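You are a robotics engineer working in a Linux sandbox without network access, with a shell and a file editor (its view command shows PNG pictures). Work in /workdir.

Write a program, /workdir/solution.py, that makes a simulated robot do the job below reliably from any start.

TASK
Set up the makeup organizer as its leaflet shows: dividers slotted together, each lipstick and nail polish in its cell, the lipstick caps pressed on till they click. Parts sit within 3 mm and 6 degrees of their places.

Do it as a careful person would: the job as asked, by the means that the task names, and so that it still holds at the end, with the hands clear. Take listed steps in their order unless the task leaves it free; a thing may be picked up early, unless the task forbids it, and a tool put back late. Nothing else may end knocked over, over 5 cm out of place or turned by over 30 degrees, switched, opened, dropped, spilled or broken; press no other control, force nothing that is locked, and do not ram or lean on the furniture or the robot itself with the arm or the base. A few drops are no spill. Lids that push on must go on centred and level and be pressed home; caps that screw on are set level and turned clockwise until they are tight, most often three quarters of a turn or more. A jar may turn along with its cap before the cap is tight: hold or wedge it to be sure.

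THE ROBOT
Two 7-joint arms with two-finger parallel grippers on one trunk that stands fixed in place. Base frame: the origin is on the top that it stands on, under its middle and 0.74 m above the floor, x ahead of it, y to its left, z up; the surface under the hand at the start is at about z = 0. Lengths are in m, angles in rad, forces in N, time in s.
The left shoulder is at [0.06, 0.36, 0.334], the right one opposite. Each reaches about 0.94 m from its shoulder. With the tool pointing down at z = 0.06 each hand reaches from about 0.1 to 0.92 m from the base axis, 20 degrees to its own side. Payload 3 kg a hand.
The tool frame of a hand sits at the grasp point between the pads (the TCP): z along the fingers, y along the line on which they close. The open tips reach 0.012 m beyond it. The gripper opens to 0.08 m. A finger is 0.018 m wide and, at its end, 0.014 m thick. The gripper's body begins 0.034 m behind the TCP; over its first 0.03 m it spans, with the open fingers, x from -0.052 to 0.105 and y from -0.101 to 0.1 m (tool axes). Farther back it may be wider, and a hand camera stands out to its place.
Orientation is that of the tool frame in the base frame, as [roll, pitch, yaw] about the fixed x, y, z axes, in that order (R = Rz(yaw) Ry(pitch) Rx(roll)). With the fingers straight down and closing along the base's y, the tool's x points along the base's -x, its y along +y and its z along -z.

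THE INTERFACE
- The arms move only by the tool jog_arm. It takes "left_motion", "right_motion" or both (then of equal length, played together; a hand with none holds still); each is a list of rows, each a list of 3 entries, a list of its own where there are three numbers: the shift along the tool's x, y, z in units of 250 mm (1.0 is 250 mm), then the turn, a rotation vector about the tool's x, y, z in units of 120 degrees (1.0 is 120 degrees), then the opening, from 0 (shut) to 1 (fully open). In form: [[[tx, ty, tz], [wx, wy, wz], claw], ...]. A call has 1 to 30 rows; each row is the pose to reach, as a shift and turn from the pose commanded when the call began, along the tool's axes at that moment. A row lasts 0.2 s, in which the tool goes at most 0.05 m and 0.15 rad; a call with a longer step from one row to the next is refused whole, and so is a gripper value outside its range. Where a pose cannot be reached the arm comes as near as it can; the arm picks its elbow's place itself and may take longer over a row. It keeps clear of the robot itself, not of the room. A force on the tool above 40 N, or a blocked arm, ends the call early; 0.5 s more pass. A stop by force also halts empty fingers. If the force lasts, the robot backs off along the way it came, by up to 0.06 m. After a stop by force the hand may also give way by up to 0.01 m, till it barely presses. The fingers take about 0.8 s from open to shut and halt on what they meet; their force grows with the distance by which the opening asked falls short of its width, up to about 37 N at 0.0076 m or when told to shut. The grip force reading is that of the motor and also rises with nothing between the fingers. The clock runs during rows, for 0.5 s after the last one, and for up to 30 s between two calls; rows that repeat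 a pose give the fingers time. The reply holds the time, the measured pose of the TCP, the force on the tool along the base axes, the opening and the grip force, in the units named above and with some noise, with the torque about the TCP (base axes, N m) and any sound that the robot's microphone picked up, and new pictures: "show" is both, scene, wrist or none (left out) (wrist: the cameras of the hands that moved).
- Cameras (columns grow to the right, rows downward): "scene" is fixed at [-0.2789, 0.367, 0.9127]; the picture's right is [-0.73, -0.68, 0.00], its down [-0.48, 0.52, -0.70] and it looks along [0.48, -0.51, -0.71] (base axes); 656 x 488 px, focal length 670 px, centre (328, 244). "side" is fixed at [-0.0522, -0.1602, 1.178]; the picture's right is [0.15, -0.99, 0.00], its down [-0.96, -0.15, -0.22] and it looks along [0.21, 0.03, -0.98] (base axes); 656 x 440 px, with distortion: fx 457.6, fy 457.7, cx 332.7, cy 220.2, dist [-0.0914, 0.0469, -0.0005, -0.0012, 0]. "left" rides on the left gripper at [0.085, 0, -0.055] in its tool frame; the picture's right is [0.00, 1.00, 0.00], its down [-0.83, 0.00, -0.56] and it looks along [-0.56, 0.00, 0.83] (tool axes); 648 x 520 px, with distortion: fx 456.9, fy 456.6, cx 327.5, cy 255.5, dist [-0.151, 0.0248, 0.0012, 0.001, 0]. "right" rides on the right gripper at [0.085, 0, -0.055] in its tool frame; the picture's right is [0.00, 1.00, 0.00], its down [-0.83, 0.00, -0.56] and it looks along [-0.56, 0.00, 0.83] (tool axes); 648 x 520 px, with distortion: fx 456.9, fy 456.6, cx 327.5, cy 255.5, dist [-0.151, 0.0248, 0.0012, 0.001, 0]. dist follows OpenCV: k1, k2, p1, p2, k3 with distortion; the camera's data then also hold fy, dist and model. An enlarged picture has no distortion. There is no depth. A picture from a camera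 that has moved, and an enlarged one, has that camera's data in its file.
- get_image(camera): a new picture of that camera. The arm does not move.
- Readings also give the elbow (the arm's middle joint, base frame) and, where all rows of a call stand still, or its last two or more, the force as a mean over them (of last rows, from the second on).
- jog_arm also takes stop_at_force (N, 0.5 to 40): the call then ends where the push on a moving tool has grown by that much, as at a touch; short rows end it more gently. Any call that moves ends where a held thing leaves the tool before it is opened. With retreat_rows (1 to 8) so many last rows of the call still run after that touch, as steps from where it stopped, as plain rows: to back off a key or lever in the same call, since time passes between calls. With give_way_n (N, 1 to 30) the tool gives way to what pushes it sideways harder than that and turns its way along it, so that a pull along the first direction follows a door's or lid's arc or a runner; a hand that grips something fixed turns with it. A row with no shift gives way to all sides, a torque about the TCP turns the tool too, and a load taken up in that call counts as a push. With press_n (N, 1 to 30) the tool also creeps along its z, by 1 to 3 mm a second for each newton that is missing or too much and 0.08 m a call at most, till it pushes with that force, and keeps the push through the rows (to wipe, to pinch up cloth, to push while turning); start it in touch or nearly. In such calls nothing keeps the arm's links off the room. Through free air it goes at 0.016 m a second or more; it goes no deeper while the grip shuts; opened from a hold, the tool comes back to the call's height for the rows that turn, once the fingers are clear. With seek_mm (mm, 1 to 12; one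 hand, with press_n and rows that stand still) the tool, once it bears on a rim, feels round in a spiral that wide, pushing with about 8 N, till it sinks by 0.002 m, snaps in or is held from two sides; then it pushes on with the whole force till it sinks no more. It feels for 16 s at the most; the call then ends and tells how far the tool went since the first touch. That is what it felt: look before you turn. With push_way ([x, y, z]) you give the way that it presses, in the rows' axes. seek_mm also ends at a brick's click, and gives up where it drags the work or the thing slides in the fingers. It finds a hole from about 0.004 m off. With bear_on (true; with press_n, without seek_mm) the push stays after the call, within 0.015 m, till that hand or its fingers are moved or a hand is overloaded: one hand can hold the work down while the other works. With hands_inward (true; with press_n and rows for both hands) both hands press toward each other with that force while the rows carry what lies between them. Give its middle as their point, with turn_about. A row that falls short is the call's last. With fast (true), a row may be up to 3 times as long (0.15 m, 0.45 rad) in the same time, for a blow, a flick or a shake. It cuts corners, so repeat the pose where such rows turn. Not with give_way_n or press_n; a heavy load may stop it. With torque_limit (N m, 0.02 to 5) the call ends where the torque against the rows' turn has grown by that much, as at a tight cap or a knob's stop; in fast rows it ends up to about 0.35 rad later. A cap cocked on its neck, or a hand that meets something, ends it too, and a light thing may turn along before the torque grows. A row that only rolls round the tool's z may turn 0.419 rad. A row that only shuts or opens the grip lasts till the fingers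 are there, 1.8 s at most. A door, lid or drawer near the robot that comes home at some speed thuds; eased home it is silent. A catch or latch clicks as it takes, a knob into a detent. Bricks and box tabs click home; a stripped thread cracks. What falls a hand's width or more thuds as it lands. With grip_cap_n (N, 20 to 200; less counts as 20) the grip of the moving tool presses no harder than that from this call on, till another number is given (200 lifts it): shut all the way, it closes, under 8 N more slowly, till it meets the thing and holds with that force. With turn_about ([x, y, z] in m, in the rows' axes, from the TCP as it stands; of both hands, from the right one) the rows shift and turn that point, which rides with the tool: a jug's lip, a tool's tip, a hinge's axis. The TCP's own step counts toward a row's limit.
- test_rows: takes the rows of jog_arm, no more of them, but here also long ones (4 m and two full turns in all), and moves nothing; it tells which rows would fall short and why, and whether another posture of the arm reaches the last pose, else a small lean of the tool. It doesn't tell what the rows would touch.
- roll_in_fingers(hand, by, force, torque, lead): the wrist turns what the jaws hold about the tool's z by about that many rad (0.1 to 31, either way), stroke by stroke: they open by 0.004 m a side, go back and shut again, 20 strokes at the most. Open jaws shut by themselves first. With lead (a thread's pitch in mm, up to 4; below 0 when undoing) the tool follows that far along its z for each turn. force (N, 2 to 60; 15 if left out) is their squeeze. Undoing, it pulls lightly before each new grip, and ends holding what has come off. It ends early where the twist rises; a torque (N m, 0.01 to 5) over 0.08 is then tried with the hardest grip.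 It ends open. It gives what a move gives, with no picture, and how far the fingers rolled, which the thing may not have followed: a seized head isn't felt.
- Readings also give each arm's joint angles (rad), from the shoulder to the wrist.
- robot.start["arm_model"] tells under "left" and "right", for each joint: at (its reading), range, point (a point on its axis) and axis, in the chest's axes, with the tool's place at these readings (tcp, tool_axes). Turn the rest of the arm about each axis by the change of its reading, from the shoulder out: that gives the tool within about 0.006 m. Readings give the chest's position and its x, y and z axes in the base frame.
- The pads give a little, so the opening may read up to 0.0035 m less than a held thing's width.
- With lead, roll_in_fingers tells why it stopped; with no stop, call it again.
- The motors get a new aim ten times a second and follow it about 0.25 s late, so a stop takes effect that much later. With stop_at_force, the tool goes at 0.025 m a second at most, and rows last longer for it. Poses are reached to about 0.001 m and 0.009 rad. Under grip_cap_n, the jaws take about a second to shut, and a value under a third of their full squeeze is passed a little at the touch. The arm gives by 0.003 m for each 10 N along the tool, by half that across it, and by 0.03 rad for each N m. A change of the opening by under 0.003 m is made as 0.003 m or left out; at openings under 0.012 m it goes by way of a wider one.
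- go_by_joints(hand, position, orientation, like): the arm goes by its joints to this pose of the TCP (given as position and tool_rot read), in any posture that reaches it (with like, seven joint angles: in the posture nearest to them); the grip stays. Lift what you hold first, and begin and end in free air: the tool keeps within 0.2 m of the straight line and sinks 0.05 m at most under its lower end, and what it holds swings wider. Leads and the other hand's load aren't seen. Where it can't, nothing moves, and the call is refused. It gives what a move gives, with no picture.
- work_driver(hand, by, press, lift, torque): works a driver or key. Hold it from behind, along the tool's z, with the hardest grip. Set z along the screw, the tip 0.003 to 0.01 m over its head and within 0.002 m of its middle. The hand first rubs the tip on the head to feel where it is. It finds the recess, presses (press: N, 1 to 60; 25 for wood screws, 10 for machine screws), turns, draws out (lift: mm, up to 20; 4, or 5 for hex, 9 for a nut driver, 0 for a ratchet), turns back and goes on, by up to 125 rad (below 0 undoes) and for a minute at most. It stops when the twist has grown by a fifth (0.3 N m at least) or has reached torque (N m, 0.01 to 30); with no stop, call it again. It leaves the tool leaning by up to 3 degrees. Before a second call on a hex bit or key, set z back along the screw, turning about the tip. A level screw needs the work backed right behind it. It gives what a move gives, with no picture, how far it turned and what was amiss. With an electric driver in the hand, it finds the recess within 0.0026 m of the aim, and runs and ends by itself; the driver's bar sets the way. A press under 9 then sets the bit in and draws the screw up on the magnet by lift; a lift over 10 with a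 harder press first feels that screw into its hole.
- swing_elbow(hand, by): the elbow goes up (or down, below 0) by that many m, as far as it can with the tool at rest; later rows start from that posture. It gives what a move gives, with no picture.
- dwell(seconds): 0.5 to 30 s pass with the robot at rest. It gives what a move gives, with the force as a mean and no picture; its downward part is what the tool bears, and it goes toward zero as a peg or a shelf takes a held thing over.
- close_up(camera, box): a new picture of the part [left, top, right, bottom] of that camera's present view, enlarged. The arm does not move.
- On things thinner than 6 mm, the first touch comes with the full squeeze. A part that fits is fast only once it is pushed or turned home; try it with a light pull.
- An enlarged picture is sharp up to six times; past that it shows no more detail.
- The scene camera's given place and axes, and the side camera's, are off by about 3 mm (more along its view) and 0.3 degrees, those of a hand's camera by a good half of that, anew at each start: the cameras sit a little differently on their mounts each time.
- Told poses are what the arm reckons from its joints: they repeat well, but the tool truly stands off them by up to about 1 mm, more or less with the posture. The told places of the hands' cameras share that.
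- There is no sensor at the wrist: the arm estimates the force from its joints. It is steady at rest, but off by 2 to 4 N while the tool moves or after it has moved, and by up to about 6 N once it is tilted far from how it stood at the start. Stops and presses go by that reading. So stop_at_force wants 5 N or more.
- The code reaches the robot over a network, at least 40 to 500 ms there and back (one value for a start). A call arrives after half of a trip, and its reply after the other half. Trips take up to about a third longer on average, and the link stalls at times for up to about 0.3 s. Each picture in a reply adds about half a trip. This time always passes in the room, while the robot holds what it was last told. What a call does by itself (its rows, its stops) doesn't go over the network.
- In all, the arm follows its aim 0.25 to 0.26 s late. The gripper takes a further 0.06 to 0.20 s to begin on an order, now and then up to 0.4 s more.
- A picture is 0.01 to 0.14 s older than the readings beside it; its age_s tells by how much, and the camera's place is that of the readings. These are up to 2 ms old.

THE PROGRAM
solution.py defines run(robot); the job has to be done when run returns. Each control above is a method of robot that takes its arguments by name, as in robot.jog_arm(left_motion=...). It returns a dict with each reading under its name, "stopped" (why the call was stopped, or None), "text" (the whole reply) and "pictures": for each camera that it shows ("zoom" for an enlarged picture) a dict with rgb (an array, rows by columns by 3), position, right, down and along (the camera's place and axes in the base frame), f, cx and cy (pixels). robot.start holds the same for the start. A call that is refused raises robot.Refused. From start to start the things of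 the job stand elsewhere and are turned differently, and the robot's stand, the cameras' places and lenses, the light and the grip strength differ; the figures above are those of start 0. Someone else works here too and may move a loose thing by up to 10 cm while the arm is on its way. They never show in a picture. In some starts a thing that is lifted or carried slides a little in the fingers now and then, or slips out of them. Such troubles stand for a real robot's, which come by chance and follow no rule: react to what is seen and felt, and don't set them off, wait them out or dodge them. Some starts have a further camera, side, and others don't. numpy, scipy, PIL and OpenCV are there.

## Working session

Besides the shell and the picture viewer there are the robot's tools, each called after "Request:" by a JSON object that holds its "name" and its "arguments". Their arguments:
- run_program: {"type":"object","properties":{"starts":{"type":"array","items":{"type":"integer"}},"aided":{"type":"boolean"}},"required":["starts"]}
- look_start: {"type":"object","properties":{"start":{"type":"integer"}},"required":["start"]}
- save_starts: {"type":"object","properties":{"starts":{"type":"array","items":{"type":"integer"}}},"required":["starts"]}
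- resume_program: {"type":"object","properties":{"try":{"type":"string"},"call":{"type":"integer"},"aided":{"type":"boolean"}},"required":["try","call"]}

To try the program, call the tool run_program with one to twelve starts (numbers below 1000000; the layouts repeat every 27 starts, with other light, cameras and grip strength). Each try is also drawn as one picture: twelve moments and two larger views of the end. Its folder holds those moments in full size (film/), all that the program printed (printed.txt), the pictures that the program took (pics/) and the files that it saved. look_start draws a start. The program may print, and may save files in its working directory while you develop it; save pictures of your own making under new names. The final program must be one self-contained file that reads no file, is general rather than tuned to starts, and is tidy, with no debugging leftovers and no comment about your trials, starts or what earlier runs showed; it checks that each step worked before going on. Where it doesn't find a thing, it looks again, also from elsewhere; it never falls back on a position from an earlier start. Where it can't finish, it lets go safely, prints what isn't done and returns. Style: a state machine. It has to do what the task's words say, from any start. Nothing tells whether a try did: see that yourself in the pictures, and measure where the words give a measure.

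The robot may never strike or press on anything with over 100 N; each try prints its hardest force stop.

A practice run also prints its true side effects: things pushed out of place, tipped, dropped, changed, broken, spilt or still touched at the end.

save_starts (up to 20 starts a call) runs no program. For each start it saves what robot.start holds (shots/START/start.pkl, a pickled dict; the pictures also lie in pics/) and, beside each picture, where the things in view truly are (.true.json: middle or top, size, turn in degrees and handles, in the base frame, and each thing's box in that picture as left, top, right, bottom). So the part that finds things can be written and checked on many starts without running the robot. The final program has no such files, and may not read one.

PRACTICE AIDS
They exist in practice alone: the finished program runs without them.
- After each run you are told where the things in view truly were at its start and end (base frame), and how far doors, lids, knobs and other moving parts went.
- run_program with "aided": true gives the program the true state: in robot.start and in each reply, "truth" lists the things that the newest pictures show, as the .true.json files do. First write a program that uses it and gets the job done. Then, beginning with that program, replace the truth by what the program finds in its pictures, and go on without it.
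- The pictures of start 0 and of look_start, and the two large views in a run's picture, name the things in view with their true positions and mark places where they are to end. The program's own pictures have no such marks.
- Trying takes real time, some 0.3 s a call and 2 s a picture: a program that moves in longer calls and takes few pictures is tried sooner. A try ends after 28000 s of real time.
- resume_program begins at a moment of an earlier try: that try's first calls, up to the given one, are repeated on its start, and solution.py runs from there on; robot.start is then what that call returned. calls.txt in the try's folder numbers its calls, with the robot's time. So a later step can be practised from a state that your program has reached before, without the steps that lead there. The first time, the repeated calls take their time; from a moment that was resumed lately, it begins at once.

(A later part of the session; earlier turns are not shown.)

View /workdir/runs/047_start263/film.png

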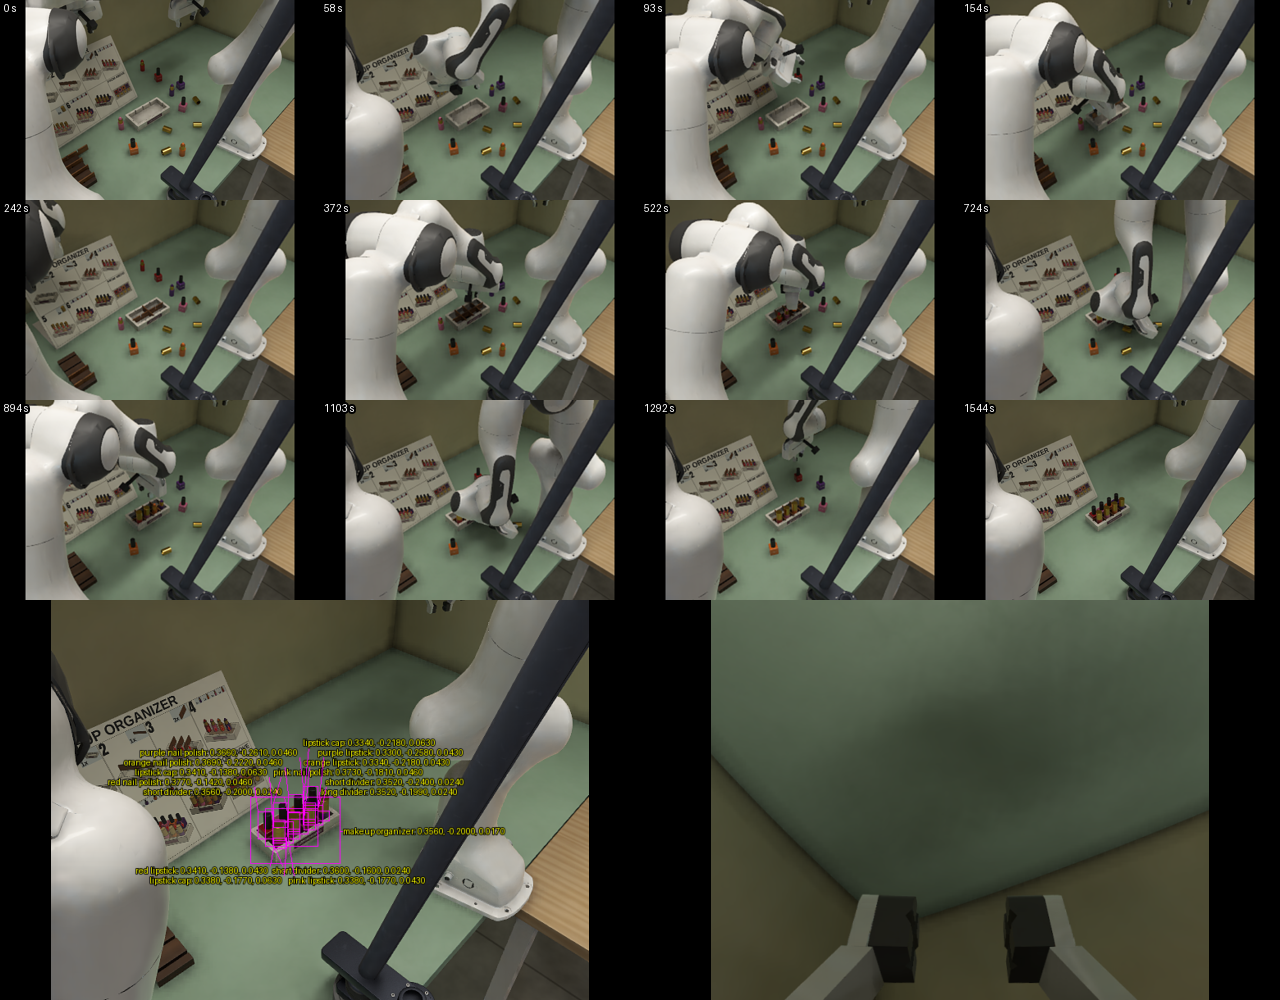

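```bash
cd /workdir; sed -n 2085,2663p solution.py
```

```text
    def early_pick(self, places, but):
        """A pick that brings out into the open a part that could not be taken once the tray is full, or None."""
        loose = [part for part in self.table.parts if part.base is None]
        later = np.concatenate([self.room.obstacles(*loose)] + [place.filled().balls() for place in places])
        for part in loose:
            if part not in but and not self.can_take(part, later):
                pick = self.relay_pick([part], None) or self.clearing_pick([part]) or self.sliding_pick([part])
                if pick:
                    return pick
        return None


# ---------------------------------------------------------------- the job

OVERVIEW = [(0.4, 0.22), (0.15, -0.04), (0.45, -0.1), (0.3, -0.3), (0.2, -0.56), (0.55, -0.55)]
SEARCH_GRID = np.array([(x, y) for x in (0.1, 0.33, 0.56) for y in (-0.7, -0.42, -0.14, 0.14, 0.42)])
CALIBRATION_VIEWS = [(0.17, 0, 0), (0.33, 34, 90), (0.2, 60, 180), (0.2, -12, 270), (0.3, 62, 0), (0.17, 34, 180),
                     (0.3, -8, 90)]
FAST, SLOW, CREEP = 15 * MM, 3 * MM, 1 * MM
ENTRY, LONG_SLIDE, PINNING, EASING = 34 * MM, 8 * MM, 2.5 * MM, 1.5 * MM
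# How high over its seat a cap stops when it catches on the lipstick's sleeve.
CAP_CAUGHT = (CAP_LOOSE + 2.5 * MM, 23 * MM)
NUDGES = np.array([(0, 0), (-1, 0), (1, 0), (0, -1), (0, 1), (-2, 0), (2, 0)])
TRAY_HALVES = [[(x, -0.044, 0), (x + 0.09, 0.044, 0.06)] for x in (-0.09, 0)]
MOST_SETBACKS, MOST_REPEATS, MOST_PICKS, MOST_EARLY_PICKS, MOST_SLIDES = 60, 12, 12, 4, 4


def is_large(change):
    return norm(change[:3]) > 15 * MM or norm(change[3:]) > 12 * DEG


class Job:
    """A state machine: each state is a method that does one step and returns the next state."""

    def __init__(self, robot):
        self.table = Table()
        self.driver = Driver(robot, self.table)
        self.room = self.driver.room
        self.places = leaflet_places(self.table)
        self.place = self.arm = self.grasp = self.target = self.view = self.cramped = self.step = None
        self.setbacks, self.picks, self.early_picks, self.examinations = (collections.Counter() for _ in range(4))
        self.misses = self.approaches = 0
        self.inspected = self.slide_pending = False

    def run(self):
        """Any error counts as a setback, so that the robot is never left standing with a part in its hand."""
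        state = self.survey
        while state:
            try:
                state = state()
            except Exception as setback:
                print("setback:", setback)
                self.setbacks[str(setback)] += 1
                hopeless = self.setbacks.total() > MOST_SETBACKS or self.setbacks[str(setback)] > MOST_REPEATS
                state = self.give_up if hopeless else self.recover

    # ---- looking

    def planner(self):
        return Planner(self.room, self.driver.shunned)

    def look(self, arm):
        self.view = self.driver.picture(arm)
        self.table.update([self.view])
        return self.view

    def view_of(self, point, distance, arms, pitches=(34, 22, 46, 10), yaws=CIRCLE[::2]):
        """Bring a camera to look at a point and take a picture, or return None."""
        balls, options = self.room.obstacles(), []
        for rank, pitch in enumerate(pitches):
            for arm, yaw in itertools.product(arms, yaws):
                pose = viewing_pose(point, distance, yaw, pitch * DEG)
                if min(self.room.hand_gap(pose, FULL_OPENING, balls), self.room.hand_height(pose, 0) - 0.04) > 0.02:
                    found = self.room.best_posture(arm, [pose], shun=self.driver.shunned)
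                    if found:
                        options.append((found[0] + 0.3 * rank + 0.1 * abs(found[1] - arm.joints).max(), arm, found[1]))
            if any(option[0] < 0.3 * rank + 0.6 for option in options):
                break
        for _, arm, joints in sorted(options, key=lambda option: option[0])[:3]:
            if self.driver.try_to_bring(arm, joints):
                return self.driver.picture(arm)
        return None

    def survey(self):
        left, right = self.driver.arms
        for arm in self.driver.arms:
            self.driver.jog(arm, above(arm.aim, max(0, 0.35 - arm.pose[Z, 3])))
        views = [self.view_of((x, y, 0), 0.46, [left if y > -0.2 else right]) for x, y in OVERVIEW]
        views = [view for view in views if view]
        self.table.update(views)
        self.table.find_wall(views)
        return self.choose

    def calibrate(self):
        tray = self.table.tray
        arm = next(arm for arm in self.driver.arms[::-1] if not arm.calibrated)
        views = [self.view_of(tray.middle, distance, [arm], (pitch, (pitch + 34) / 2),
                              heading(tray.pose[:3, X]) + np.radians([yaw, yaw - 35, yaw + 35]))
                 or self.view_of(tray.middle, distance + 0.03, [arm], (pitch, (pitch + 34) / 2, 34))
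                 for distance, pitch, yaw in CALIBRATION_VIEWS]
        views = [view for view in views if view]
        self.table.find_front(tray, views)
        arm.calibrated = calibrate(arm, views, self.table) < 1.8 * MM
        if not arm.calibrated:
            arm.mount_error = np.eye(4)
            self.table.update(views[-1:])
            raise Setback("the views of the tray disagree")
        return self.choose

    def search(self):
        """Look for what is lost, near where it was first, and each time from other places and with other turns."""
        table, random = self.table, np.random.default_rng(self.setbacks.total())
        near = [thing.last_seen[:2, 3] for thing in table.lost() if thing.last_seen is not None]
        spots = sorted(SEARCH_GRID + random.uniform(-0.06, 0.06, SEARCH_GRID.shape),
                       key=lambda spot: norm(spot - (near[0] if near else OVERVIEW[2])))
        for count, (x, y) in enumerate(near + spots):
            view = self.view_of((x, y, 0), 0.42, self.driver.arms, yaws=random.choice(CIRCLE, 7, replace=False))
            if view:
                table.update([view])
            for part in table.lost() if view and table.tray.pose is not None else ():
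                clues = [patch[0] for patch in table.patches(part, [view])[:2]] + [(x, y, 0.02)] * (count < len(near))
                for clue in clues:
                    if part in table.parts and part.pose is None:
                        self.look_around(part, clue, random.choice(CIRCLE))
            if not table.lost():
                return self.choose
        raise Setback("not found: " + ", ".join(thing.name for thing in table.lost()))

    def look_around(self, part, point, yaw):
        """Look at a point from three sides, from as near as there is room, for a part that may have fallen there."""
        arms, sides = self.driver.arms, yaw + np.radians(np.add.outer((0, 120, 240), (0, 20, -20, 40)))
        views = [self.view_of(point, 0.27, arms, (8, 18), yaws) or self.view_of(point, 0.38, arms, (8, -4, 22), yaws)
                 for yaws in sides]
        views = [view for view in views if view]
        self.table.update(views)
        if len(views) > 1 and part.pose is None:
            places = [place for place in self.places
                      if place.kind == part.kind and place.is_ready() and not (place.is_done() or place.occupant())]
            self.table.find_fallen(part, views, point, [place.poses()[0] for place in places])
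            if part.pose is not None and any(place.holds(part) for place in places):
                part.put_on(self.table.tray, part.pose)

    def examine(self):
        """Look at one end of a cap, to learn which is the open one. Where that fails twice, move it into the open."""
        cap = self.unexamined_caps()[0]
        self.examinations[cap] += 1
        if self.examinations[cap] > 2:
            del self.examinations[cap]
            planner = self.planner()
            pick = planner.relay_pick([cap], None) or planner.clearing_pick([cap])
            if pick:
                return self.begin(pick, None)
            cap.lose()
            raise Setback("a cap can be neither seen nor taken")
        view = self.view_of(cap.middle, 0.19, self.driver.arms, (-4, 6, -14),
                            heading(cap.pose[:3, Z]) + np.radians([0, 180, 25, -25, 155, -155]))
        if view:
            self.table.update([view])
            if self.confirm(cap, [view]):
                self.table.find_mouth(cap, view)
            if cap.examined:
                del self.examinations[cap]
            else:
                self.driver.shun(view.arm)
        return self.choose

    def unexamined_caps(self):
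        return [part for part in self.table.parts if part.kind == CAP and not part.examined]

    def confirm(self, thing, views):
        """Measure a resting thing. Tells whether the views show it; it is lost if they show that it is not there."""
        table, believed = self.table, thing.pose
        if believed is not None:
            if table.measure(thing, views) > FAIR_FIT:
                return True
            likeness, sights = table.settle(thing, views, 6 * MM)
            if likeness > FAIR_LIKENESS and sights > 0.15:
                return True
            thing.pose = believed
            if judge(thing, views, table.known(thing))[1] < 0.3:
                return False
            thing.lose()
        raise Setback("the %s is not where it was" % thing.name)

    def look_closely(self, arm, thing):
        """Measure a resting thing, after what it rests on, from where the hand is. Tells whether it was seen."""
        view = self.look(arm)
        if thing.base is not None:
            self.confirm(thing.base, [view])
        return self.confirm(thing, [view]) and self.confirm(thing, [self.driver.close_up(view, thing.skin)])

    def look_at_load(self, view):
        arm = view.arm
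        self.table.measure_held(arm.load, self.driver.close_up(view, arm.load.skin))

    # ---- one part

    def choose(self):
        table = self.table
        if table.lost():
            return self.search
        if not all(arm.calibrated for arm in self.driver.arms):
            return self.calibrate
        self.place = place = next((place for place in self.places if not place.is_done()), None)
        if self.arm and self.arm.load:
            self.place = place if place and self.arm.load in place.parts else None
            return self.carry
        if self.unchecked_dividers():
            return self.check_seating
        for self.place in self.places:
            if self.place.kind == CAP and self.place.occupant():
                return self.press
        self.place, placed = place, [other.occupant() for other in self.places]
        for stray in table.strays():
            return self.fetch([stray], place if place and stray in place.parts and stray.kind != CAP else None)
        if self.slide_pending:
            return self.make_room
        if not self.inspected and (place is None or any(part not in placed for part in table.riders(table.tray))):
            return self.inspect
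        if place is None:
            return self.finish
        if place.kind == CAP and self.unexamined_caps():
            return self.examine
        return self.fetch([part for part in place.parts if part in table.parts and part not in placed], place)

    def fetch(self, things, place):
        """Go for one of the things. Where the hand has no room at them or at their place, make some first."""
        planner = self.planner()
        pick = place and place.kind not in (LONG, SHORT) and planner.early_pick(self.places, things)
        if pick and self.early_picks[pick.grasp.thing] < MOST_EARLY_PICKS:
            self.early_picks[pick.grasp.thing] += 1
            return self.begin(pick, None)
        pick = place and planner.direct_pick(things, place)
        if not pick and place and not planner.can_fill(place):
            self.cramped = [place.filled()]
            return self.make_room
        pick, self.cramped = pick or planner.relay_pick(things, place), things
        return self.begin(pick, place) if pick else self.make_room

    def make_room(self):
        """Move a loose part away, else slide the tray, else take a part out of it, else draw the cramped one out."""
        planner, things, self.slide_pending = self.planner(), self.cramped, False
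        loose = [thing for thing in things if thing.base is None and self.picks[thing] < MOST_PICKS]
        pick = planner.clearing_pick(things)
        if pick and pick.grasp.thing.base is None:
            return self.begin(pick, None)
        slide = self.picks[self.table.tray] < MOST_SLIDES and planner.sliding_pick(things)
        if slide:
            self.slide_pending = slide.step is None
            return self.begin(slide, None)
        if self.driver.shunned:
            self.driver.shunned.clear()
            return self.choose
        if pick and loose:
            return self.begin(pick, None)
        if loose:
            self.cramped = loose
            return self.draw_out
        self.inspected = False
        raise Setback("no room for the hand at the " + things[0].name)

    def begin(self, pick, place):
        if self.picks[pick.grasp.thing] >= MOST_PICKS:
            raise Setback("the %s has been taken too often" % pick.grasp.thing.name)
        self.arm, self.grasp, self.target = pick.reach.arm, pick.grasp, pick.reach
        self.place, self.step = place, pick.step
        self.approaches += 1
        if self.approaches % 4 == 0 and self.grasp.thing.base is None:
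            self.grasp.thing.lose()
            return self.search
        return self.approach

    def draw_out(self):
        """Pin a part that leaves the fingers no room with their tips, and draw it a little way into the open."""
        driver, thing = self.driver, self.cramped[0]
        reach, step = self.planner().draw(thing) or (None, None)
        if reach is None:
            thing.lose()
            raise Setback("no way to take the " + thing.name)
        arm = self.arm = reach.arm
        self.picks[thing] += 1
        driver.set_opening(arm, 0)
        driver.bring(arm, reach.joints)
        self.look_closely(arm, thing)
        if driver.feel(arm, above(reach.pose, 5 * MM), SLOW, 12) and not self.sink(reach.pose, -5 * MM, 5):
            driver.jog(arm, above(arm.aim, -PINNING), CREEP)
            driver.feel(arm, shift(*step) @ arm.aim, SLOW, 18)
        self.rise(arm)
        thing.lose()
        return self.search

    def approach(self):
        """Come down to the part in two stages, and aim anew at each."""
        driver, table, arm, grasp, thing = self.driver, self.table, self.arm, self.grasp, self.grasp.thing
        grip = inverse(thing.pose) @ grasp.pose
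        driver.set_opening(arm, grasp.opening)
        driver.bring(arm, self.target.joints)
        pose, low = grasp.pose, thing.balls()[:, Z].max() + 12 * MM - self.room.hand_height(grasp.pose, 0)
        for height in (min(max(low, 35 * MM), HOVER), None):
            if not self.look_closely(arm, thing) and not height:
                driver.shun(arm)
                raise Setback("the %s could not be seen" % thing.name)
            for other in table.known(table.leaflet, thing):
                if height and other.base is None and norm(other.middle - thing.middle) < 0.1:
                    table.measure(other, showing(other, [self.view]))
            change, pose = twist_between(pose, thing.pose @ grip), thing.pose @ grip
            if (is_large(change) or (thing.kind == CAP and self.place and not thing.examined)
                    or self.room.hand_gap(pose, grasp.opening, self.room.obstacles()) < 1.2 * MM):
                raise Setback("things near the %s have moved" % thing.name)
            driver.jog(arm, above(pose, arm.aim[Z, 3] - pose[Z, 3], self.target.way), FAST)
            if height and not driver.feel(arm, above(pose, height, self.target.way), SLOW, 12):
                driver.shun(arm)
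                raise Setback("the hand met something above the " + thing.name)
        self.grasp = grasp._replace(pose=pose)
        return self.grip

    def grip(self):
        driver, arm, grasp, thing = self.driver, self.arm, self.grasp, self.grasp.thing
        if not driver.feel(arm, grasp.pose, SLOW, 12):
            driver.shun(arm)
            raise Setback("the hand met something on its way to the " + thing.name)
        if thing.lies_flat:
            self.sink(grasp.pose, -4.5 * MM, 5)
        driver.set_opening(arm, 0)
        if not max(grasp.width - 4.5 * MM, 0.6 * MM) < arm.gap < grasp.width + 2 * MM:
            driver.set_opening(arm, grasp.opening)
            raise Setback("the fingers did not close on the " + thing.name)
        self.misses = self.approaches = 0
        self.picks[thing] += 1
        self.inspected = False
        return self.slide_tray if thing is self.table.tray else self.lift

    def slide_tray(self):
        """Lead the tray along by its wall, with the wall eased off the table."""
        arm, tray = self.arm, self.table.tray
        start = arm.pose
        self.driver.jog(arm, above(arm.aim, EASING), CREEP)
        self.driver.feel(arm, shift(*self.step) @ arm.aim, SLOW, 12)
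        self.sink(start, 0, 6)
        step = (arm.pose - start)[:3, 3] * (1, 1, 0)
        tray.pose = shift(*step) @ tray.pose
        self.table.tray_shift += step
        self.driver.set_opening(arm, self.grasp.width + RELEASE_PLAY)
        self.rise(arm)
        return self.check

    def lift(self):
        arm, grasp, thing = self.arm, self.grasp, self.grasp.thing
        miss = twist_between(arm.pose, grasp.pose)
        thing.base, thing.examined = arm, thing.examined and not thing.is_divider
        thing.local = thing.hold = twist_pose(miss * (1, 0, 1, 0, 1, 0)) @ grasp.hold
        arm.load, arm.held_gap = thing, arm.gap
        self.rise(arm)
        return self.carry

    def rise(self, arm):
        start, way = arm.aim, self.target.way if self.target and self.target.arm is arm else UP
        self.driver.jog(arm, above(start, 30 * MM, way), SLOW)
        self.driver.jog(arm, above(start, HOVER, way), FAST)

    def carry(self):
        arm, place, thing = self.arm, self.place, self.arm.load
        self.look_at_load(self.driver.picture(arm))
        is_loose = norm((thing.hold - self.grasp.hold)[:3, 3]) > LONG_SLIDE and not thing.is_divider
        planner, grasp = self.planner(), self.grasp._replace(hold=thing.hold)
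        self.target = place and self.misses < len(NUDGES) and not is_loose and planner.put_in(arm, grasp, place)
        state = self.insert if self.target else self.set_down
        self.target = (self.target or (not is_loose and planner.put_aside(arm, grasp, place)[1])
                       or planner.put_as_taken(arm, grasp))
        if self.target is None:
            raise Setback("no way to put down the " + thing.name)
        self.driver.bring(arm, self.target.joints)
        return state

    def aim_at_place(self, views):
        """Measure the held thing and its place in more pictures. Gives the tool pose at which it is in place."""
        place, thing, tray = self.place, self.arm.load, self.table.tray
        is_close = bool(views)
        views.append(self.look(self.arm))
        self.confirm(tray, views)
        if is_close:
            foot = apply(place.nearest_pose(thing), thing.shape.skin[thing.shape.skin[:, Z] < 20 * MM])
            views.append(self.driver.close_up(views[-1], np.concatenate([thing.skin, foot])))
            self.table.measure_held(thing, views[-1])
        else:
            self.look_at_load(views[-1])
        if is_close and not self.confirm(place.lipstick or tray, views):
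            self.driver.shun(self.arm)
            raise Setback("the place of the %s could not be seen" % thing.name)
        seat = place.nearest_pose(thing) @ inverse(thing.local)
        if is_large(twist_between(self.target.pose, above(seat, place.release_height))):
            raise Setback("the place of the %s has moved" % thing.name)
        return seat

    def slot_entry(self, seat):
        """Tool poses that dip one end of the long divider into its slot, lay it against the wall, and level it."""
        thing = self.arm.load
        end = np.sign(thing.local[X, X]) * thing.shape.bounds[1, X]
        corner = seat @ thing.local @ shift(x=end)
        return [corner @ shift(x=np.sign(end) * outward * MM, z=height * MM) @ turn(Y, rise * MM / (2 * end))
                @ shift(x=-end) @ inverse(thing.local)
                for outward, height, rise in ((-1.5, 30, 8), (-1.5, 18, 8), (1.5, 18, 8), (1.5, 18, 0))]

    def insert(self):
        driver, arm, place, thing, views = self.driver, self.arm, self.place, self.arm.load, []
        seat = self.aim_at_place(views)
        driver.jog(arm, above(seat, arm.aim[Z, 3] - seat[Z, 3]), FAST)
        self.misses += 1
        if not driver.feel(arm, above(seat, ENTRY), SLOW, 12):
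            driver.shun(arm)
            raise Setback("the %s met something above the tray" % thing.name)
        seat = self.aim_at_place(views)
        forward = unit(seat[:3, X] * (1, 1, 0))
        along, across = NUDGES[(self.misses - 1) % len(NUDGES)] * (0.8 if thing.is_divider else 1.25) * MM
        seat = shift(*along * forward + across * np.cross(UP, forward)) @ seat
        driver.clicked = False
        if thing.is_divider:
            self.slot_in(seat)
        else:
            driver.feel(arm, above(seat, ENTRY - 2 * MM), CREEP, 8)
            self.sink(seat, place.release_height or -2.5 * MM, 8)
        if thing.kind == CAP and CAP_CAUGHT[0] < arm.pose[Z, 3] - seat[Z, 3] < CAP_CAUGHT[1]:
            driver.seek(arm)
        goal = place.nearest_pose(thing)
        left = thing.middle[Z] - apply(goal, thing.shape.middle)[Z]
        if left > (CAP_CAUGHT[0] if thing.kind == CAP else 8 * MM) or place.miss(thing)[1] > TOLERANCE[place.kind][1]:
            raise Setback("the %s did not go in" % thing.name)
        self.let_go(self.table.tray, goal if thing.is_divider or thing.kind == CAP else above(thing.pose, -left))
        return self.check

    def sink(self, seat, height, force):
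        """Lower the hand gently from where it is aimed to a height over its seat. Tells whether it got there."""
        aim = self.arm.aim
        return self.driver.feel(self.arm, above(aim, seat[Z, 3] + height - aim[Z, 3]), CREEP, force)

    def slot_in(self, seat):
        """Lower a divider into its slots, and push it home if it sticks near the bottom."""
        arm = self.arm
        entry = self.slot_entry(seat) if arm.load.kind == LONG else [above(seat, ENTRY - 2 * MM)]
        if all(self.driver.feel(arm, pose, CREEP, 8) for pose in entry):
            self.sink(seat, -2.5 * MM, 8)
            if 1 * MM < arm.pose[Z, 3] - seat[Z, 3] < 10 * MM:
                self.sink(seat, -5 * MM, 22)

    def set_down(self):
        arm, thing = self.arm, self.arm.load
        self.look_at_load(self.look(arm))
        pose = self.target.pose
        drop = (pose @ thing.local)[Z, 3] + thing.shape.lowest((pose @ thing.local)[:3, :3])
        pose = above(pose, -drop)
        self.driver.feel(arm, above(pose, 6 * MM), SLOW, 12)
        self.driver.feel(arm, above(pose, -1.5 * MM), CREEP, 6)
        self.let_go(None, thing.pose)
        return self.check

    def let_go(self, base, pose):
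        arm = self.arm
        arm.load.put_on(base, pose)
        arm.load = None
        self.driver.set_opening(arm, self.grasp.width + RELEASE_PLAY)
        self.rise(arm)

    def check(self):
        self.look_closely(self.arm, self.grasp.thing)
        return self.choose

    def check_seating(self):
        """Look at a divider from the side, since a hand sees it edge on and so cannot tell how deep it sits."""
        divider, tray = self.unchecked_dividers()[0], self.table.tray
        yaws = heading(divider.pose[:3, X]) + np.radians([90, -90, 70, -70, 110, -110, 50, -50, 130, -130])
        view = self.view_of(divider.middle, 0.2, self.driver.arms, (-4, 6, -12), yaws)
        if view is None:
            raise Setback("no way to look at the " + divider.name)
        self.table.update([view])
        if self.confirm(tray, [view]):
            views = [self.driver.close_up(view, np.concatenate([divider.skin, divider.skin + 0.02 * UP]))]
            if self.table.measure_seating(divider, divider.pose, views) > FAIR_FIT:
                divider.examined = True
                return self.choose
        self.driver.shun(view.arm)
        raise Setback("the %s could not be seen in its slots" % divider.name)

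    def unchecked_dividers(self):
        return [part for part in self.table.riders(self.table.tray) if part.is_divider and not part.examined]

    def press(self):
        """Press a cap that sits loosely on its lipstick home with the shut fingers."""
        driver, place = self.driver, self.place
        cap = place.occupant()
        top = apply(place.poses()[0], (0, 0, cap.shape.bounds[1, Z]))
        reach = self.planner().press(cap, top, self.arm)
        if reach is None:
            driver.shunned.clear()
            raise Setback("no way to press the " + place.name)
        arm = self.arm = reach.arm
        self.inspected = False
        driver.set_opening(arm, 0)
        driver.bring(arm, reach.joints)
        self.look_closely(arm, cap)
        pose = shift(*(cap.middle - top)[:2]) @ reach.pose
        if is_large(twist_between(reach.pose, pose)):
            raise Setback("the %s has moved" % place.name)
        driver.jog(arm, above(pose, HOVER), FAST)
        clicked = driver.feel(arm, above(pose, 14 * MM), SLOW, 12) and self.push_home(pose)
        self.rise(arm)
        if not clicked:
            raise Setback("the %s did not click" % place.name)
        driver.clicked = False
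        self.table.parts.remove(cap)
        place.lipstick.become(CAPPED)
        self.look_closely(arm, place.lipstick)
        return self.choose

    def push_home(self, pose):
        """Push down harder step by step, and keep the fingers from drifting sideways. Tells whether it clicked."""
        driver, arm = self.driver, self.arm
        idle = arm.force[Z]
        self.sink(pose, -2 * MM, 5)
        while arm.aim[Z, 3] > pose[Z, 3] - 14 * MM and arm.force[Z] - idle < (10 if driver.clicked else 31):
            drift = arm.pose[:2, 3] - pose[:2, 3]
            if not driver.jog(arm, shift(*-0.6 * drift, -1.2 * MM) @ arm.aim, pause=1):
                break
        return driver.clicked

    def inspect(self):
        """Measure all that is in the tray from two sides."""
        tray, sightings = self.table.tray, collections.defaultdict(list)
        for side in (math.pi / 2, -math.pi / 2):
            view = self.view_of(tray.middle, 0.22, self.driver.arms, (16, 26, 34),
                                heading(tray.pose[:3, X]) + side + np.radians([0, -25, 25, -50, 50]))
            if view is None:
                continue
            self.table.update([view])
            self.confirm(tray, [view])
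            views = [self.driver.close_up(view, apply(tray.pose, box_corners(np.array([half]))))
                     for half in TRAY_HALVES]
            self.confirm(tray, [view] + views)
            for part in self.table.riders(tray):
                if self.confirm(part, showing(part, views)):
                    sightings[part].append(part.local[:3, 3])
        if not sightings:
            raise Setback("the tray could not be seen")
        for part, places in sightings.items():
            part.local = make_pose(np.mean(places, 0), part.local[:3, :3])
        self.inspected = True
        return self.choose

    def recover(self):
        for arm in self.driver.arms:
            if self.room.hand_height(arm.pose, arm.opening) < 0.09:
                self.rise(arm)
        return self.choose

    def give_up(self):
        """Put down what is held: on an open place if there is a way to one, else right under the hand."""
        arm, self.place = self.arm, None
            if arm and arm.load:
                self.carry()
                self.set_down()
            if arm and arm.load:
                self.driver.feel(arm, above(arm.aim, -arm.aim[Z, 3]), SLOW, 6)
                self.let_go(None, arm.load.pose)
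            self.recover()
        return self.finish

    def finish(self):
        for arm in self.driver.arms:
                self.driver.park(arm)
        for place in self.places:
            if not place.is_done():
                print("not done:", place.name)


def run(robot):
    Job(robot).run()
```

```bash
cd /workdir; sed -n 495,640p solution.py; cat dev/dbg.py dev/exp16.py | head -150
```

```text
CAMERA_MOUNT = shift(0.085, 0, -0.055) @ turn(Y, -34.2 * DEG) @ turn(Z, 90 * DEG)
ROW_SHIFT, ROW_TURN, MOST_ROWS = 0.25, 120 * DEG, 30
FINE_PIXEL = 0.12 * MM


class Driver:
    """The robot's controls, in terms of poses."""

    def __init__(self, robot, table):
        self.robot = robot
        self.arms = [Arm(name, robot.start) for name in ("left", "right")]
        self.room = Room(self.arms, table)
        self.shunned = []
        self.reply, self.clicked = None, False
        self.take(robot.start)
        for arm in self.arms:
            arm.aim = arm.pose

    def take(self, reply):
        self.reply = reply
        self.clicked |= "snap" in reply.get("text", "")
        for arm in self.arms:
            arm.read(reply)
        for arm in self.arms:
            if arm.load is not None and arm.gap < 0.4 * arm.held_gap:
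                dropped, arm.load, arm.aim = arm.load, None, arm.pose
                dropped.lose()
                raise Setback("the %s slipped out of the fingers" % dropped.name)

    @staticmethod
    def rows(arm, twists):
        return [[(twist[:3] / ROW_SHIFT).tolist(), (twist[3:] / ROW_TURN).tolist(), arm.opening / FULL_OPENING]
                for twist in twists]

    def jog(self, arm, goal, step=0.03, pause=0, **options):
        """Move straight to a pose, so far in each row. Tells whether the hand arrived."""
        twist = twist_between(arm.aim, goal)
        count = max(1, math.ceil(max(norm(twist[:3]) / step, norm(twist[3:]) / 0.12)))
        if count + pause > MOST_ROWS:
            return (self.jog(arm, arm.aim @ twist_pose(twist / 2), step, **options)
                    and self.jog(arm, goal, step, pause, **options))
        twists = [twist * min(k / count, 1) for k in range(1, count + pause + 1)]
        self.take(self.robot.jog_arm(**{arm.name + "_motion": self.rows(arm, twists)}, **options))
        text = self.reply["text"]
        arrived = not self.reply["stopped"] and "out of reach" not in text
        if "on the row's line" in text:
            done = twist_between(arm.aim, arm.pose)[:3] @ twist[:3] / max(norm(twist[:3]) ** 2, 1e-12)
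            arm.aim = arm.aim @ twist_pose(twist * np.clip(done, 0, 1))
        else:
            arm.aim = goal if arrived else arm.pose
        return arrived

    def feel(self, arm, goal, step, force):
        """Move slowly towards a pose till something pushes back. Tells whether the hand got there."""
        arrived = self.jog(arm, goal, step, stop_at_force=force)
        if "out of reach" in self.reply["text"]:
            self.shun(arm)
        return arrived

    def shun(self, arm):
        """From now on, keep the arm away from the posture that it was last sent to."""
        if all(joints is not arm.posture for _, joints in self.shunned):
            self.shunned.append((arm.name, arm.posture))

    def seek(self, arm):
        """Bear down on a rim and feel round for the way in."""
        self.jog(arm, arm.aim, pause=1, press_n=6, seek_mm=3, push_way=(-arm.aim[Z, :3]).tolist())
        arm.aim = arm.pose

    def set_opening(self, arm, opening, **options):
        arm.opening = float(np.clip(opening, 0, FULL_OPENING))
        self.jog(arm, arm.aim, pause=2, **options)

    def travel(self, arm, joints):
        """Go through free air to a posture."""
        arm.posture = joints
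        for attempt in range(3):
            if arm.is_near(joints, 2 * MM):
                return
            steps = Route(self.room, arm, joints, attempt).steps()
            if steps is None:
                break
            if all(self.go_by_joints(arm, step) for step in steps):
                return
        self.shun(arm)
        raise Setback("the %s arm found no way" % arm.name)

    def go_by_joints(self, arm, joints):
        """Go to a nearby posture; where the robot will not, lead the tool the same way. Tells whether it is there."""
        pose = arm.tool_at(joints)
        try:
            self.take(self.robot.go_by_joints(
                hand=arm.name, position=pose[:3, 3].tolist(), like=joints.tolist(),
                orientation=Rotation.from_matrix(pose[:3, :3]).as_euler("xyz").tolist()))
            arrived = not self.reply["stopped"] and norm(arm.pose[:3, 3] - pose[:3, 3]) < 5 * MM
            arm.aim = pose if arrived else arm.pose
        except self.robot.Refused:
            arrived = all(self.jog(arm, between) for between in arm.tool_at(np.linspace(arm.joints, joints, 4)[1:]))
        return arrived and arm.is_near(joints, 0.06)

    def park(self, arm):
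        if not arm.is_near(PARKED, 0.06):
            self.travel(arm, PARKED)

    def bring(self, arm, joints):
        """Get the other arm out of the way, then go to a posture."""
        self.park(self.room.other(arm))
        self.travel(arm, joints)

    def try_to_bring(self, arm, joints):
        load = arm.load
        try:
            self.bring(arm, joints)
        except Setback:
            if arm.load is not load:
                raise
            return False
        return True

    def picture(self, arm):
        return self.view(arm, self.robot.get_image(camera=arm.name)["pictures"][arm.name])

    def close_up(self, view, points):
        """An enlarged picture of the part of a view, just taken, that holds these points."""
        pixels = np.clip(view.project(points), 0, view.size)
        low, high = pixels.min(0), pixels.max(0)
        share = max(((high - low + 30) / view.size).max(), FINE_PIXEL / view.pixel_size(points.mean(0)))
        half = view.size / 2 * min(share, 1)
        middle = np.clip((low + high) / 2, half, view.size - half)
        box = np.concatenate([middle - half, middle + half]).round().astype(int).tolist()
        return self.view(view.arm, self.robot.close_up(camera=view.arm.name, box=box)["pictures"]["zoom"])

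    def view(self, arm, data):
        return View(data, arm, np.concatenate([TRUNK, arm.balls()[BALL_LINK <= 1], self.room.other(arm).balls()]))


def viewing_pose(point, distance, yaw, pitch):
    """The tool pose at which the hand's camera looks at a point; at 34 degrees of pitch it looks straight down."""
    rotation = (turn(Z, yaw) @ TOOL_DOWN @ turn(Y, pitch) @ CAMERA_MOUNT)[:3, :3]
    return make_pose(point, rotation) @ shift(z=-distance) @ inverse(CAMERA_MOUNT)


# ---------------------------------------------------------------- the things and their shapes

MAT, RED, PINK, ORANGE, PURPLE, GOLD, BLACK, WOOD, DARK_WOOD, WHITE, LABEL = range(11)
COLOURS = {RED: "red", PINK: "pink", ORANGE: "orange", PURPLE: "purple"}


# ---- dev only
import pickle, time as _time, os, sys as _sys, builtins as _b, traceback as _tb
np.set_printoptions(precision=3, suppress=True, linewidth=200)
_LOG=open('log.txt','w',buffering=1); _T0=_time.time()
def log(*a): _b.print(*a,file=_LOG)
def print(*a): log('>>',*a); (_b.print(*a) if str(a[0]).startswith(('setback','not done','END')) else None)
def short(r): return ' | '.join(l for l in r['text'].split('\n') if not l.startswith(('left_','right_','chest','time','left joints','right joints','truth','stops so far')))[:260]
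def _mm(v): return '['+' '.join('%.1f'%(x*1e3) for x in v)+']'
def _tw(t): return _mm(t[:3])+'('+' '.join('%.2f'%(x/DEG) for x in t[3:])+')'
class Spy:
    def __init__(s, robot):
        s.r=robot; s.start=robot.start; s.Refused=robot.Refused; s.n=0; s.last=robot.start; s.truth=robot.start.get('truth'); s.tag=''; s.pic=None
    def __getattr__(s, name):
        def f(**kw):
            s.flush()
            try: r=getattr(s.r,name)(**kw)
            except s.Refused as e:
                log('  REFUSED',name,e); raise
            s.n+=1
            if r.get('truth'): s.truth=r['truth']
            if 'time' in r and name not in('get_image','close_up'):
                s.last=r
                h=kw.get('hand') or ('left' if 'left_motion' in kw else 'right')
                extra=short(r)
                if extra or r['stopped'] or (name=='jog_arm' and s.tag not in('survey','calibrate')):
                    log('    #%d %.1f %s %s p%s F%s gap %.1f/%.0f %s'%(s.n,r['time'],name[:3],h[0],_mm(r[h+'_position']),r[h+'_ft_force'],r[h+'_finger_gap']*1e3,r[h+'_grasp_force'],extra))
            for c,p in r.get('pictures',{}).items():
                d={k:v for k,v in p.items() if k!='rgb'}
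                d['png']=cv2.imencode('.png',p['rgb'][:,:,::-1])[1]
                d['camera']=kw.get('camera');d['truth']=r.get('truth');d['tag']=s.tag
                d['state']={k:v for k,v in s.last.items() if k.startswith(('left_','right_'))}
                d['n']=s.n; d['before']=s.model(); s.pic=d; log('    #%d picture'%s.n)
            return r
        return f
    def model(s):
        J=s.job; A=J.all; idx=lambda b: None if b is None else b.name if isinstance(b,Arm) else A.index(b); cp=lambda m: None if m is None else m.copy()
        return dict(high=J.table.high.copy(),things=[(idx(t.base),cp(t.local),dict(mouth=t.examined,kind=t.kind,hold=cp(t.hold),last_seen=cp(t.last_seen),gone=t not in J.table.things)) for t in A],
            arms={a.name:(a.mount_error.copy(),a.mat_tint,a.held_gap,a.opening) for a in J.driver.arms},
            job=dict(place=J.place and J.places.index(J.place),arm=J.arm and J.arm.name,grasp=J.grasp and tuple(J.grasp._replace(thing=idx(J.grasp.thing))),
                     target=J.target and (J.target.cost,J.target.arm.name,J.target.pose,J.target.joints,J.target.way),aims={a.name:a.aim for a in J.driver.arms},cal={a.name:a.calibrated for a in J.driver.arms}))
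    def flush(s):
        if s.pic: s.pic['after']=s.model(); pickle.dump(s.pic,open('p%04d.pkl'%s.pic['n'],'wb')); s.pic=None
def _vs_truth(th):
    c=[t for t in (SPY.truth or []) if t['name']==(th.name.replace('capped ','') if th.kind!=TRAY else 'makeup organizer')]
    if not c or th.pose is None: return ''
    mid=th.middle if th.kind!=CAPPED else apply(th.pose,(0,0,0.0325)); t=min(c,key=lambda t:norm(mid-t['centre']))
    return ' vs truth %s tilt %.0f/%s'%(_mm(mid-t['centre']),math.acos(min(1,th.pose[2,2]))/DEG,t.get('tilt'))
_lose=Thing.lose
def _lose2(s): log('      LOST',s.name); _lose(s)
Thing.lose=_lose2
_find=Table.find
def _find2(s,t,v):
    r=_find(s,t,v)
    if r and SPY.tag!='survey': log('      FOUND',t.name,_mm(t.middle),'up',t.pose[2,:3],_vs_truth(t))
    return r
Table.find=_find2
class Stop(BaseException): pass
def _wrap(name):
    f=getattr(Job,name)
    def g(s):
        SPY.tag=name
        log('%s #%d [%.0fs] %s'%(name.upper(),SPY.n,SPY.last['time'],'%s %s tilt %.0f'%(s.grasp.thing.name,s.arm.name,tilt(s.target.pose)/DEG) if name in('approach','insert','set_down') else ''))
        SPY.flush(); pickle.dump(dict(state=name,model=SPY.model(),readings={k:v for k,v in SPY.last.items() if k.startswith(('left_','right_'))},start={k:v for k,v in SPY.start.items() if k in('arm_model','chest position')}),open('s%04d.pkl'%SPY.n,'wb'))
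        HOOK(s,name)
        return f(s)
    g.__name__=name; setattr(Job,name,g)
for _n in STATES if 'STATES' in globals() else 'survey calibrate search choose approach grip slide_tray make_room carry insert set_down check press recover finish inspect examine give_up check_seating draw_out'.split():
    if hasattr(Job,_n): _wrap(_n)
def HOOK(job,name):
    if job.setbacks.total()>=LIMIT: raise Stop
LIMIT=20; RESUME=None
def _load(T,A,arms,m):
    T.high=m.get('high',T.high)
    for n,a in arms.items(): a.mount_error,a.mat_tint,a.held_gap,a.opening=m['arms'][n]
    for t,(b,l,c) in zip(A,m['things']):
        t.base=None if b is None else arms[b] if isinstance(b,str) else A[b]; t.local=l
        if isinstance(b,str): arms[b].load=t
        if isinstance(c,dict):
            t.become(c['kind']); t.examined=c.get('mouth',False); t.hold=c['hold']; t.last_seen=c['last_seen']
            if c['gone']: T.parts.remove(t)
def _resume(J,R):
    m=R['model']; arms={a.name:a for a in J.driver.arms}; _load(J.table,J.all,arms,m); j=m['job']
    J.place=None if j['place'] is None else J.places[j['place']]; J.arm=arms.get(j['arm'])
    if j['grasp']: J.grasp=Grasp(*j['grasp']); J.grasp=J.grasp._replace(thing=J.all[J.grasp.thing])
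    if j['target']: t=j['target']; J.target=Reach(t[0],arms[t[1]],t[2],t[3],t[4] if len(t)>4 else UP)
    for n,a in arms.items(): a.aim=j['aims'][n]; a.calibrated=j['cal'][n]
    J.survey=getattr(J,R['state'])
_mh=Table.measure_held
def _mh2(s,th,v):
    global QUIET
    h=th.hold; QUIET=True; r=_mh(s,th,v); QUIET=False; t=twist_between(np.eye(4),th.local@inverse(h))
    log('      held %s s=%.2f %s%s%s'%(th.name,r,_tw(t),_vs_truth(th),' SLIP'*(th.hold is not h))); return r
Table.measure_held=_mh2
_me=Table.measure
def _me2(s,th,vs):
    p=th.pose; m=th.middle; r=_me(s,th,vs)
    if vs and SPY.tag not in('survey','calibrate') and _sys._getframe(1).f_code.co_name!='settle':
        log('      fit %s s=%.2f d%s(%.1f)%s'%(th.name,r,_mm(th.middle-m),Rotation.from_matrix(th.pose[:3,:3]@p[:3,:3].T).as_rotvec()[2]/DEG,_vs_truth(th)))
    return r
Table.measure=_me2
_ms=Table.measure_seating
def _ms2(s,th,seat,vs):
    r=_ms(s,th,seat,vs); log('      seating %s s=%.2f %s%s'%(th.name,r,_tw(twist_between(seat,th.pose)),_vs_truth(th))); return r
Table.measure_seating=_ms2
_cal=calibrate
def calibrate(arm,views,table):
    r=_cal(arm,views,table); log('      cal',arm.name,len(views),'%.2f'%(r*1e3),_tw(twist_between(np.eye(4),arm.mount_error))); return r
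_gbj=Driver.go_by_joints
def _gbj2(s,arm,j):
    r=_gbj(s,arm,j)
    if not r: log('      go_by_joints missed',arm.name,j,arm.joints-j,s.reply['stopped'])
    return r
Driver.go_by_joints=_gbj2
def run(robot):
    global SPY
    SPY=Spy(robot)
    if RESUME: SPY.start={**SPY.start,**RESUME['start']}; SPY.n=RESUME['n']
    job=SPY.job=Job(SPY); job.all=job.table.things
    if RESUME: _resume(job,RESUME)
    try: job.run()
    except Stop: print('END stopped by dev hook')
    except Exception: log(_tb.format_exc()); print('END crash',_tb.format_exc()[-300:])
    SPY.flush(); print('END t=%.0f real=%.0f setbacks=%d'%(SPY.last['time'],_time.time()-_T0,job.setbacks.total()))
    log('FINAL',[(pl.name,[round(x,1) for x in np.array(pl.miss(pl.occupant()))/(MM,DEG)]) for pl in job.places if pl.occupant()])
LIMIT=14
```

```bash
cd /workdir/runs/047_start257; ls pics/*.png | sed 's/.*\///' | sort -n | tail -75 | tr '\n' ' '; echo; tail -230 calls.txt | awk '{printf "%s:%s:%s ", $1,$2,substr($4,1,3)}'
```

```text
908_zoom.png 915_left.png 916_zoom.png 919_left.png 920_zoom.png 923_left.png 924_zoom.png 931_left.png 932_zoom.png 938_right.png 939_zoom.png 942_right.png 943_zoom.png 949_right.png 950_zoom.png 954_right.png 955_zoom.png 959_right.png 960_zoom.png 966_right.png 967_zoom.png 969_right.png 970_zoom.png 973_right.png 974_zoom.png 980_right.png 981_zoom.png 983_right.png 984_zoom.png 987_right.png 988_zoom.png 994_right.png 995_zoom.png 997_right.png 998_zoom.png 1001_right.png 1002_zoom.png 1008_right.png 1009_zoom.png 1012_right.png 1013_zoom.png 1016_right.png 1017_zoom.png 1023_right.png 1024_zoom.png 1026_right.png 1027_zoom.png 1030_right.png 1031_zoom.png 1037_right.png 1038_zoom.png 1040_right.png 1041_zoom.png 1044_right.png 1045_zoom.png 1052_right.png 1053_zoom.png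 1059_right.png 1060_zoom.png 1063_right.png 1064_zoom.png 1071_right.png 1072_zoom.png 1078_right.png 1079_zoom.png 1082_right.png 1083_zoom.png 1090_right.png 1091_zoom.png 1099_left.png 1100_zoom.png 1101_zoom.png 1103_left.png 1104_zoom.png 1105_zoom.png 
814:1389.0:get 815:1389.3:clo 816:1390.2:jog 817:1393.7:jog 818:1395.3:jog 819:1397.9:jog 820:1399.3:jog 821:1399.5:get 822:1399.7:clo 823:1402.3:go_ 824:1404.7:go_ 825:1405.6:go_ 826:1405.7:get 827:1406.0:clo 828:1407.2:jog 829:1411.4:jog 830:1411.5:get 831:1412.7:clo 832:1414.5:jog 833:1418.7:jog 834:1423.1:jog 835:1424.5:jog 836:1427.3:jog 837:1428.7:jog 838:1428.8:get 839:1429.5:clo 840:1435.3:jog 841:1438.5:go_ 842:1438.5:get 843:1438.8:clo 844:1439.8:jog 845:1443.8:jog 846:1443.9:get 847:1444.1:clo 848:1445.2:jog 849:1448.2:jog 850:1449.9:jog 851:1452.5:jog 852:1453.9:jog 853:1454.0:get 854:1454.2:clo 855:1456.4:go_ 856:1457.2:go_ 857:1457.3:get 858:1457.6:clo 859:1458.6:jog 860:1462.8:jog 861:1462.9:get 862:1464.1:clo 863:1466.5:jog 864:1470.8:jog 865:1474.9:jog 866:1476.3:jog 867:1479.1:jog 868:1480.5:jog 869:1480.6:get 870:1481.0:clo 871:1490.3:jog 872:1492.2:go_ 873:1494.7:go_ 874:1496.6:go_ 875:1499.2:go_ 876:1499.3:get 877:1499.6:clo 878:1500.5:jog 879:1504.5:jog 880:1504.6:get 881:1504.8:clo 882:1505.8:jog 883:1508.8:jog 884:1510.4:jog 885:1513.0:jog 886:1514.4:jog 887:1514.5:get 888:1514.7:clo 889:1517.2:go_ 890:1519.3:go_ 891:1520.2:go_ 892:1520.3:get 893:1520.6:clo 894:1522.2:jog 895:1526.4:jog 896:1526.6:get 897:1527.0:clo 898:1529.4:jog 899:1533.6:jog 900:1535.7:jog 901:1538.5:jog 902:1540.1:jog 903:1540.2:get 904:1540.4:clo 905:1542.0:go_ 906:1542.1:get 907:1542.4:clo 908:1543.8:jog 909:1547.8:jog 910:1548.0:get 911:1548.3:clo 912:1550.4:jog 913:1554.6:jog 914:1556.7:jog 915:1559.5:jog 916:1561.1:jog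 917:1561.2:get 918:1561.4:clo 919:1562.9:go_ 920:1563.0:get 921:1563.3:clo 922:1564.5:jog 923:1568.8:jog 924:1568.9:get 925:1569.2:clo 926:1571.2:jog 927:1575.4:jog 928:1577.5:jog 929:1580.3:jog 930:1581.8:jog 931:1581.9:get 932:1582.0:clo 933:1583.5:go_ 934:1583.6:get 935:1583.9:clo 936:1585.2:jog 937:1589.2:jog 938:1589.3:get 939:1589.7:clo 940:1591.6:jog 941:1595.8:jog 942:1597.9:jog 943:1600.7:jog 944:1602.1:jog 945:1602.2:get 946:1602.4:clo 947:1603.9:go_ 948:1604.0:get 949:1604.3:clo 950:1605.5:jog 951:1609.8:jog 952:1609.9:get 953:1610.2:clo 954:1612.1:jog 955:1616.3:jog 956:1618.4:jog 957:1621.2:jog 958:1622.6:jog 959:1622.7:get 960:1622.9:clo 961:1624.2:go_ 962:1624.3:get 963:1624.6:clo 964:1625.9:jog 965:1629.9:jog 966:1630.0:get 967:1630.4:clo 968:1632.4:jog 969:1636.7:jog 970:1638.6:jog 971:1641.4:jog 972:1643.0:jog 973:1643.1:get 974:1643.2:clo 975:1644.7:go_ 976:1644.9:get 977:1645.2:clo 978:1646.6:jog 979:1650.8:jog 980:1650.9:get 981:1651.3:clo 982:1653.5:jog 983:1657.7:jog 984:1660.6:jog 985:1662.0:jog 986:1664.8:jog 987:1666.2:jog 988:1666.3:get 989:1666.6:clo 990:1669.0:jog 991:1671.0:go_ 992:1672.9:go_ 993:1674.8:go_ 994:1676.1:go_ 995:1676.2:get 996:1676.5:clo 997:1677.4:jog 998:1681.5:jog 999:1681.5:get 1000:1681.8:clo 1001:1682.8:jog 1002:1685.8:jog 1003:1687.4:jog 1004:1690.2:jog 1005:1691.7:jog 1006:1691.8:get 1007:1692.0:clo 1008:1693.2:go_ 1009:1694.3:go_ 1010:1695.8:go_ 1011:1697.7:go_ 1012:1699.9:go_ 1013:1700.0:get 1014:1700.4:clo 1015:1701.3:jog 1016:1705.5:jog 1017:1705.6:get 1018:1706.7:clo 1019:1709.0:jog 1020:1713.2:jog 1021:1717.9:jog 1022:1719.3:jog 1023:1722.1:jog 1024:1723.5:jog 1025:1723.6:get 1026:1724.0:clo 1027:1726.0:go_ 1028:1727.9:go_ 1029:1729.8:go_ 1030:1730.9:go_ 1031:1733.5:go_ 1032:1736.1:go_ 1033:1737.9:go_ 1034:1738.0:get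 1035:1738.2:clo 1036:1738.4:clo 1037:1742.4:go_ 1038:1742.5:get 1039:1742.8:clo 1040:1743.0:clo 1041:1745.6:go_ 1042:1748.1:go_ 1043:1749.9:go_ 
```

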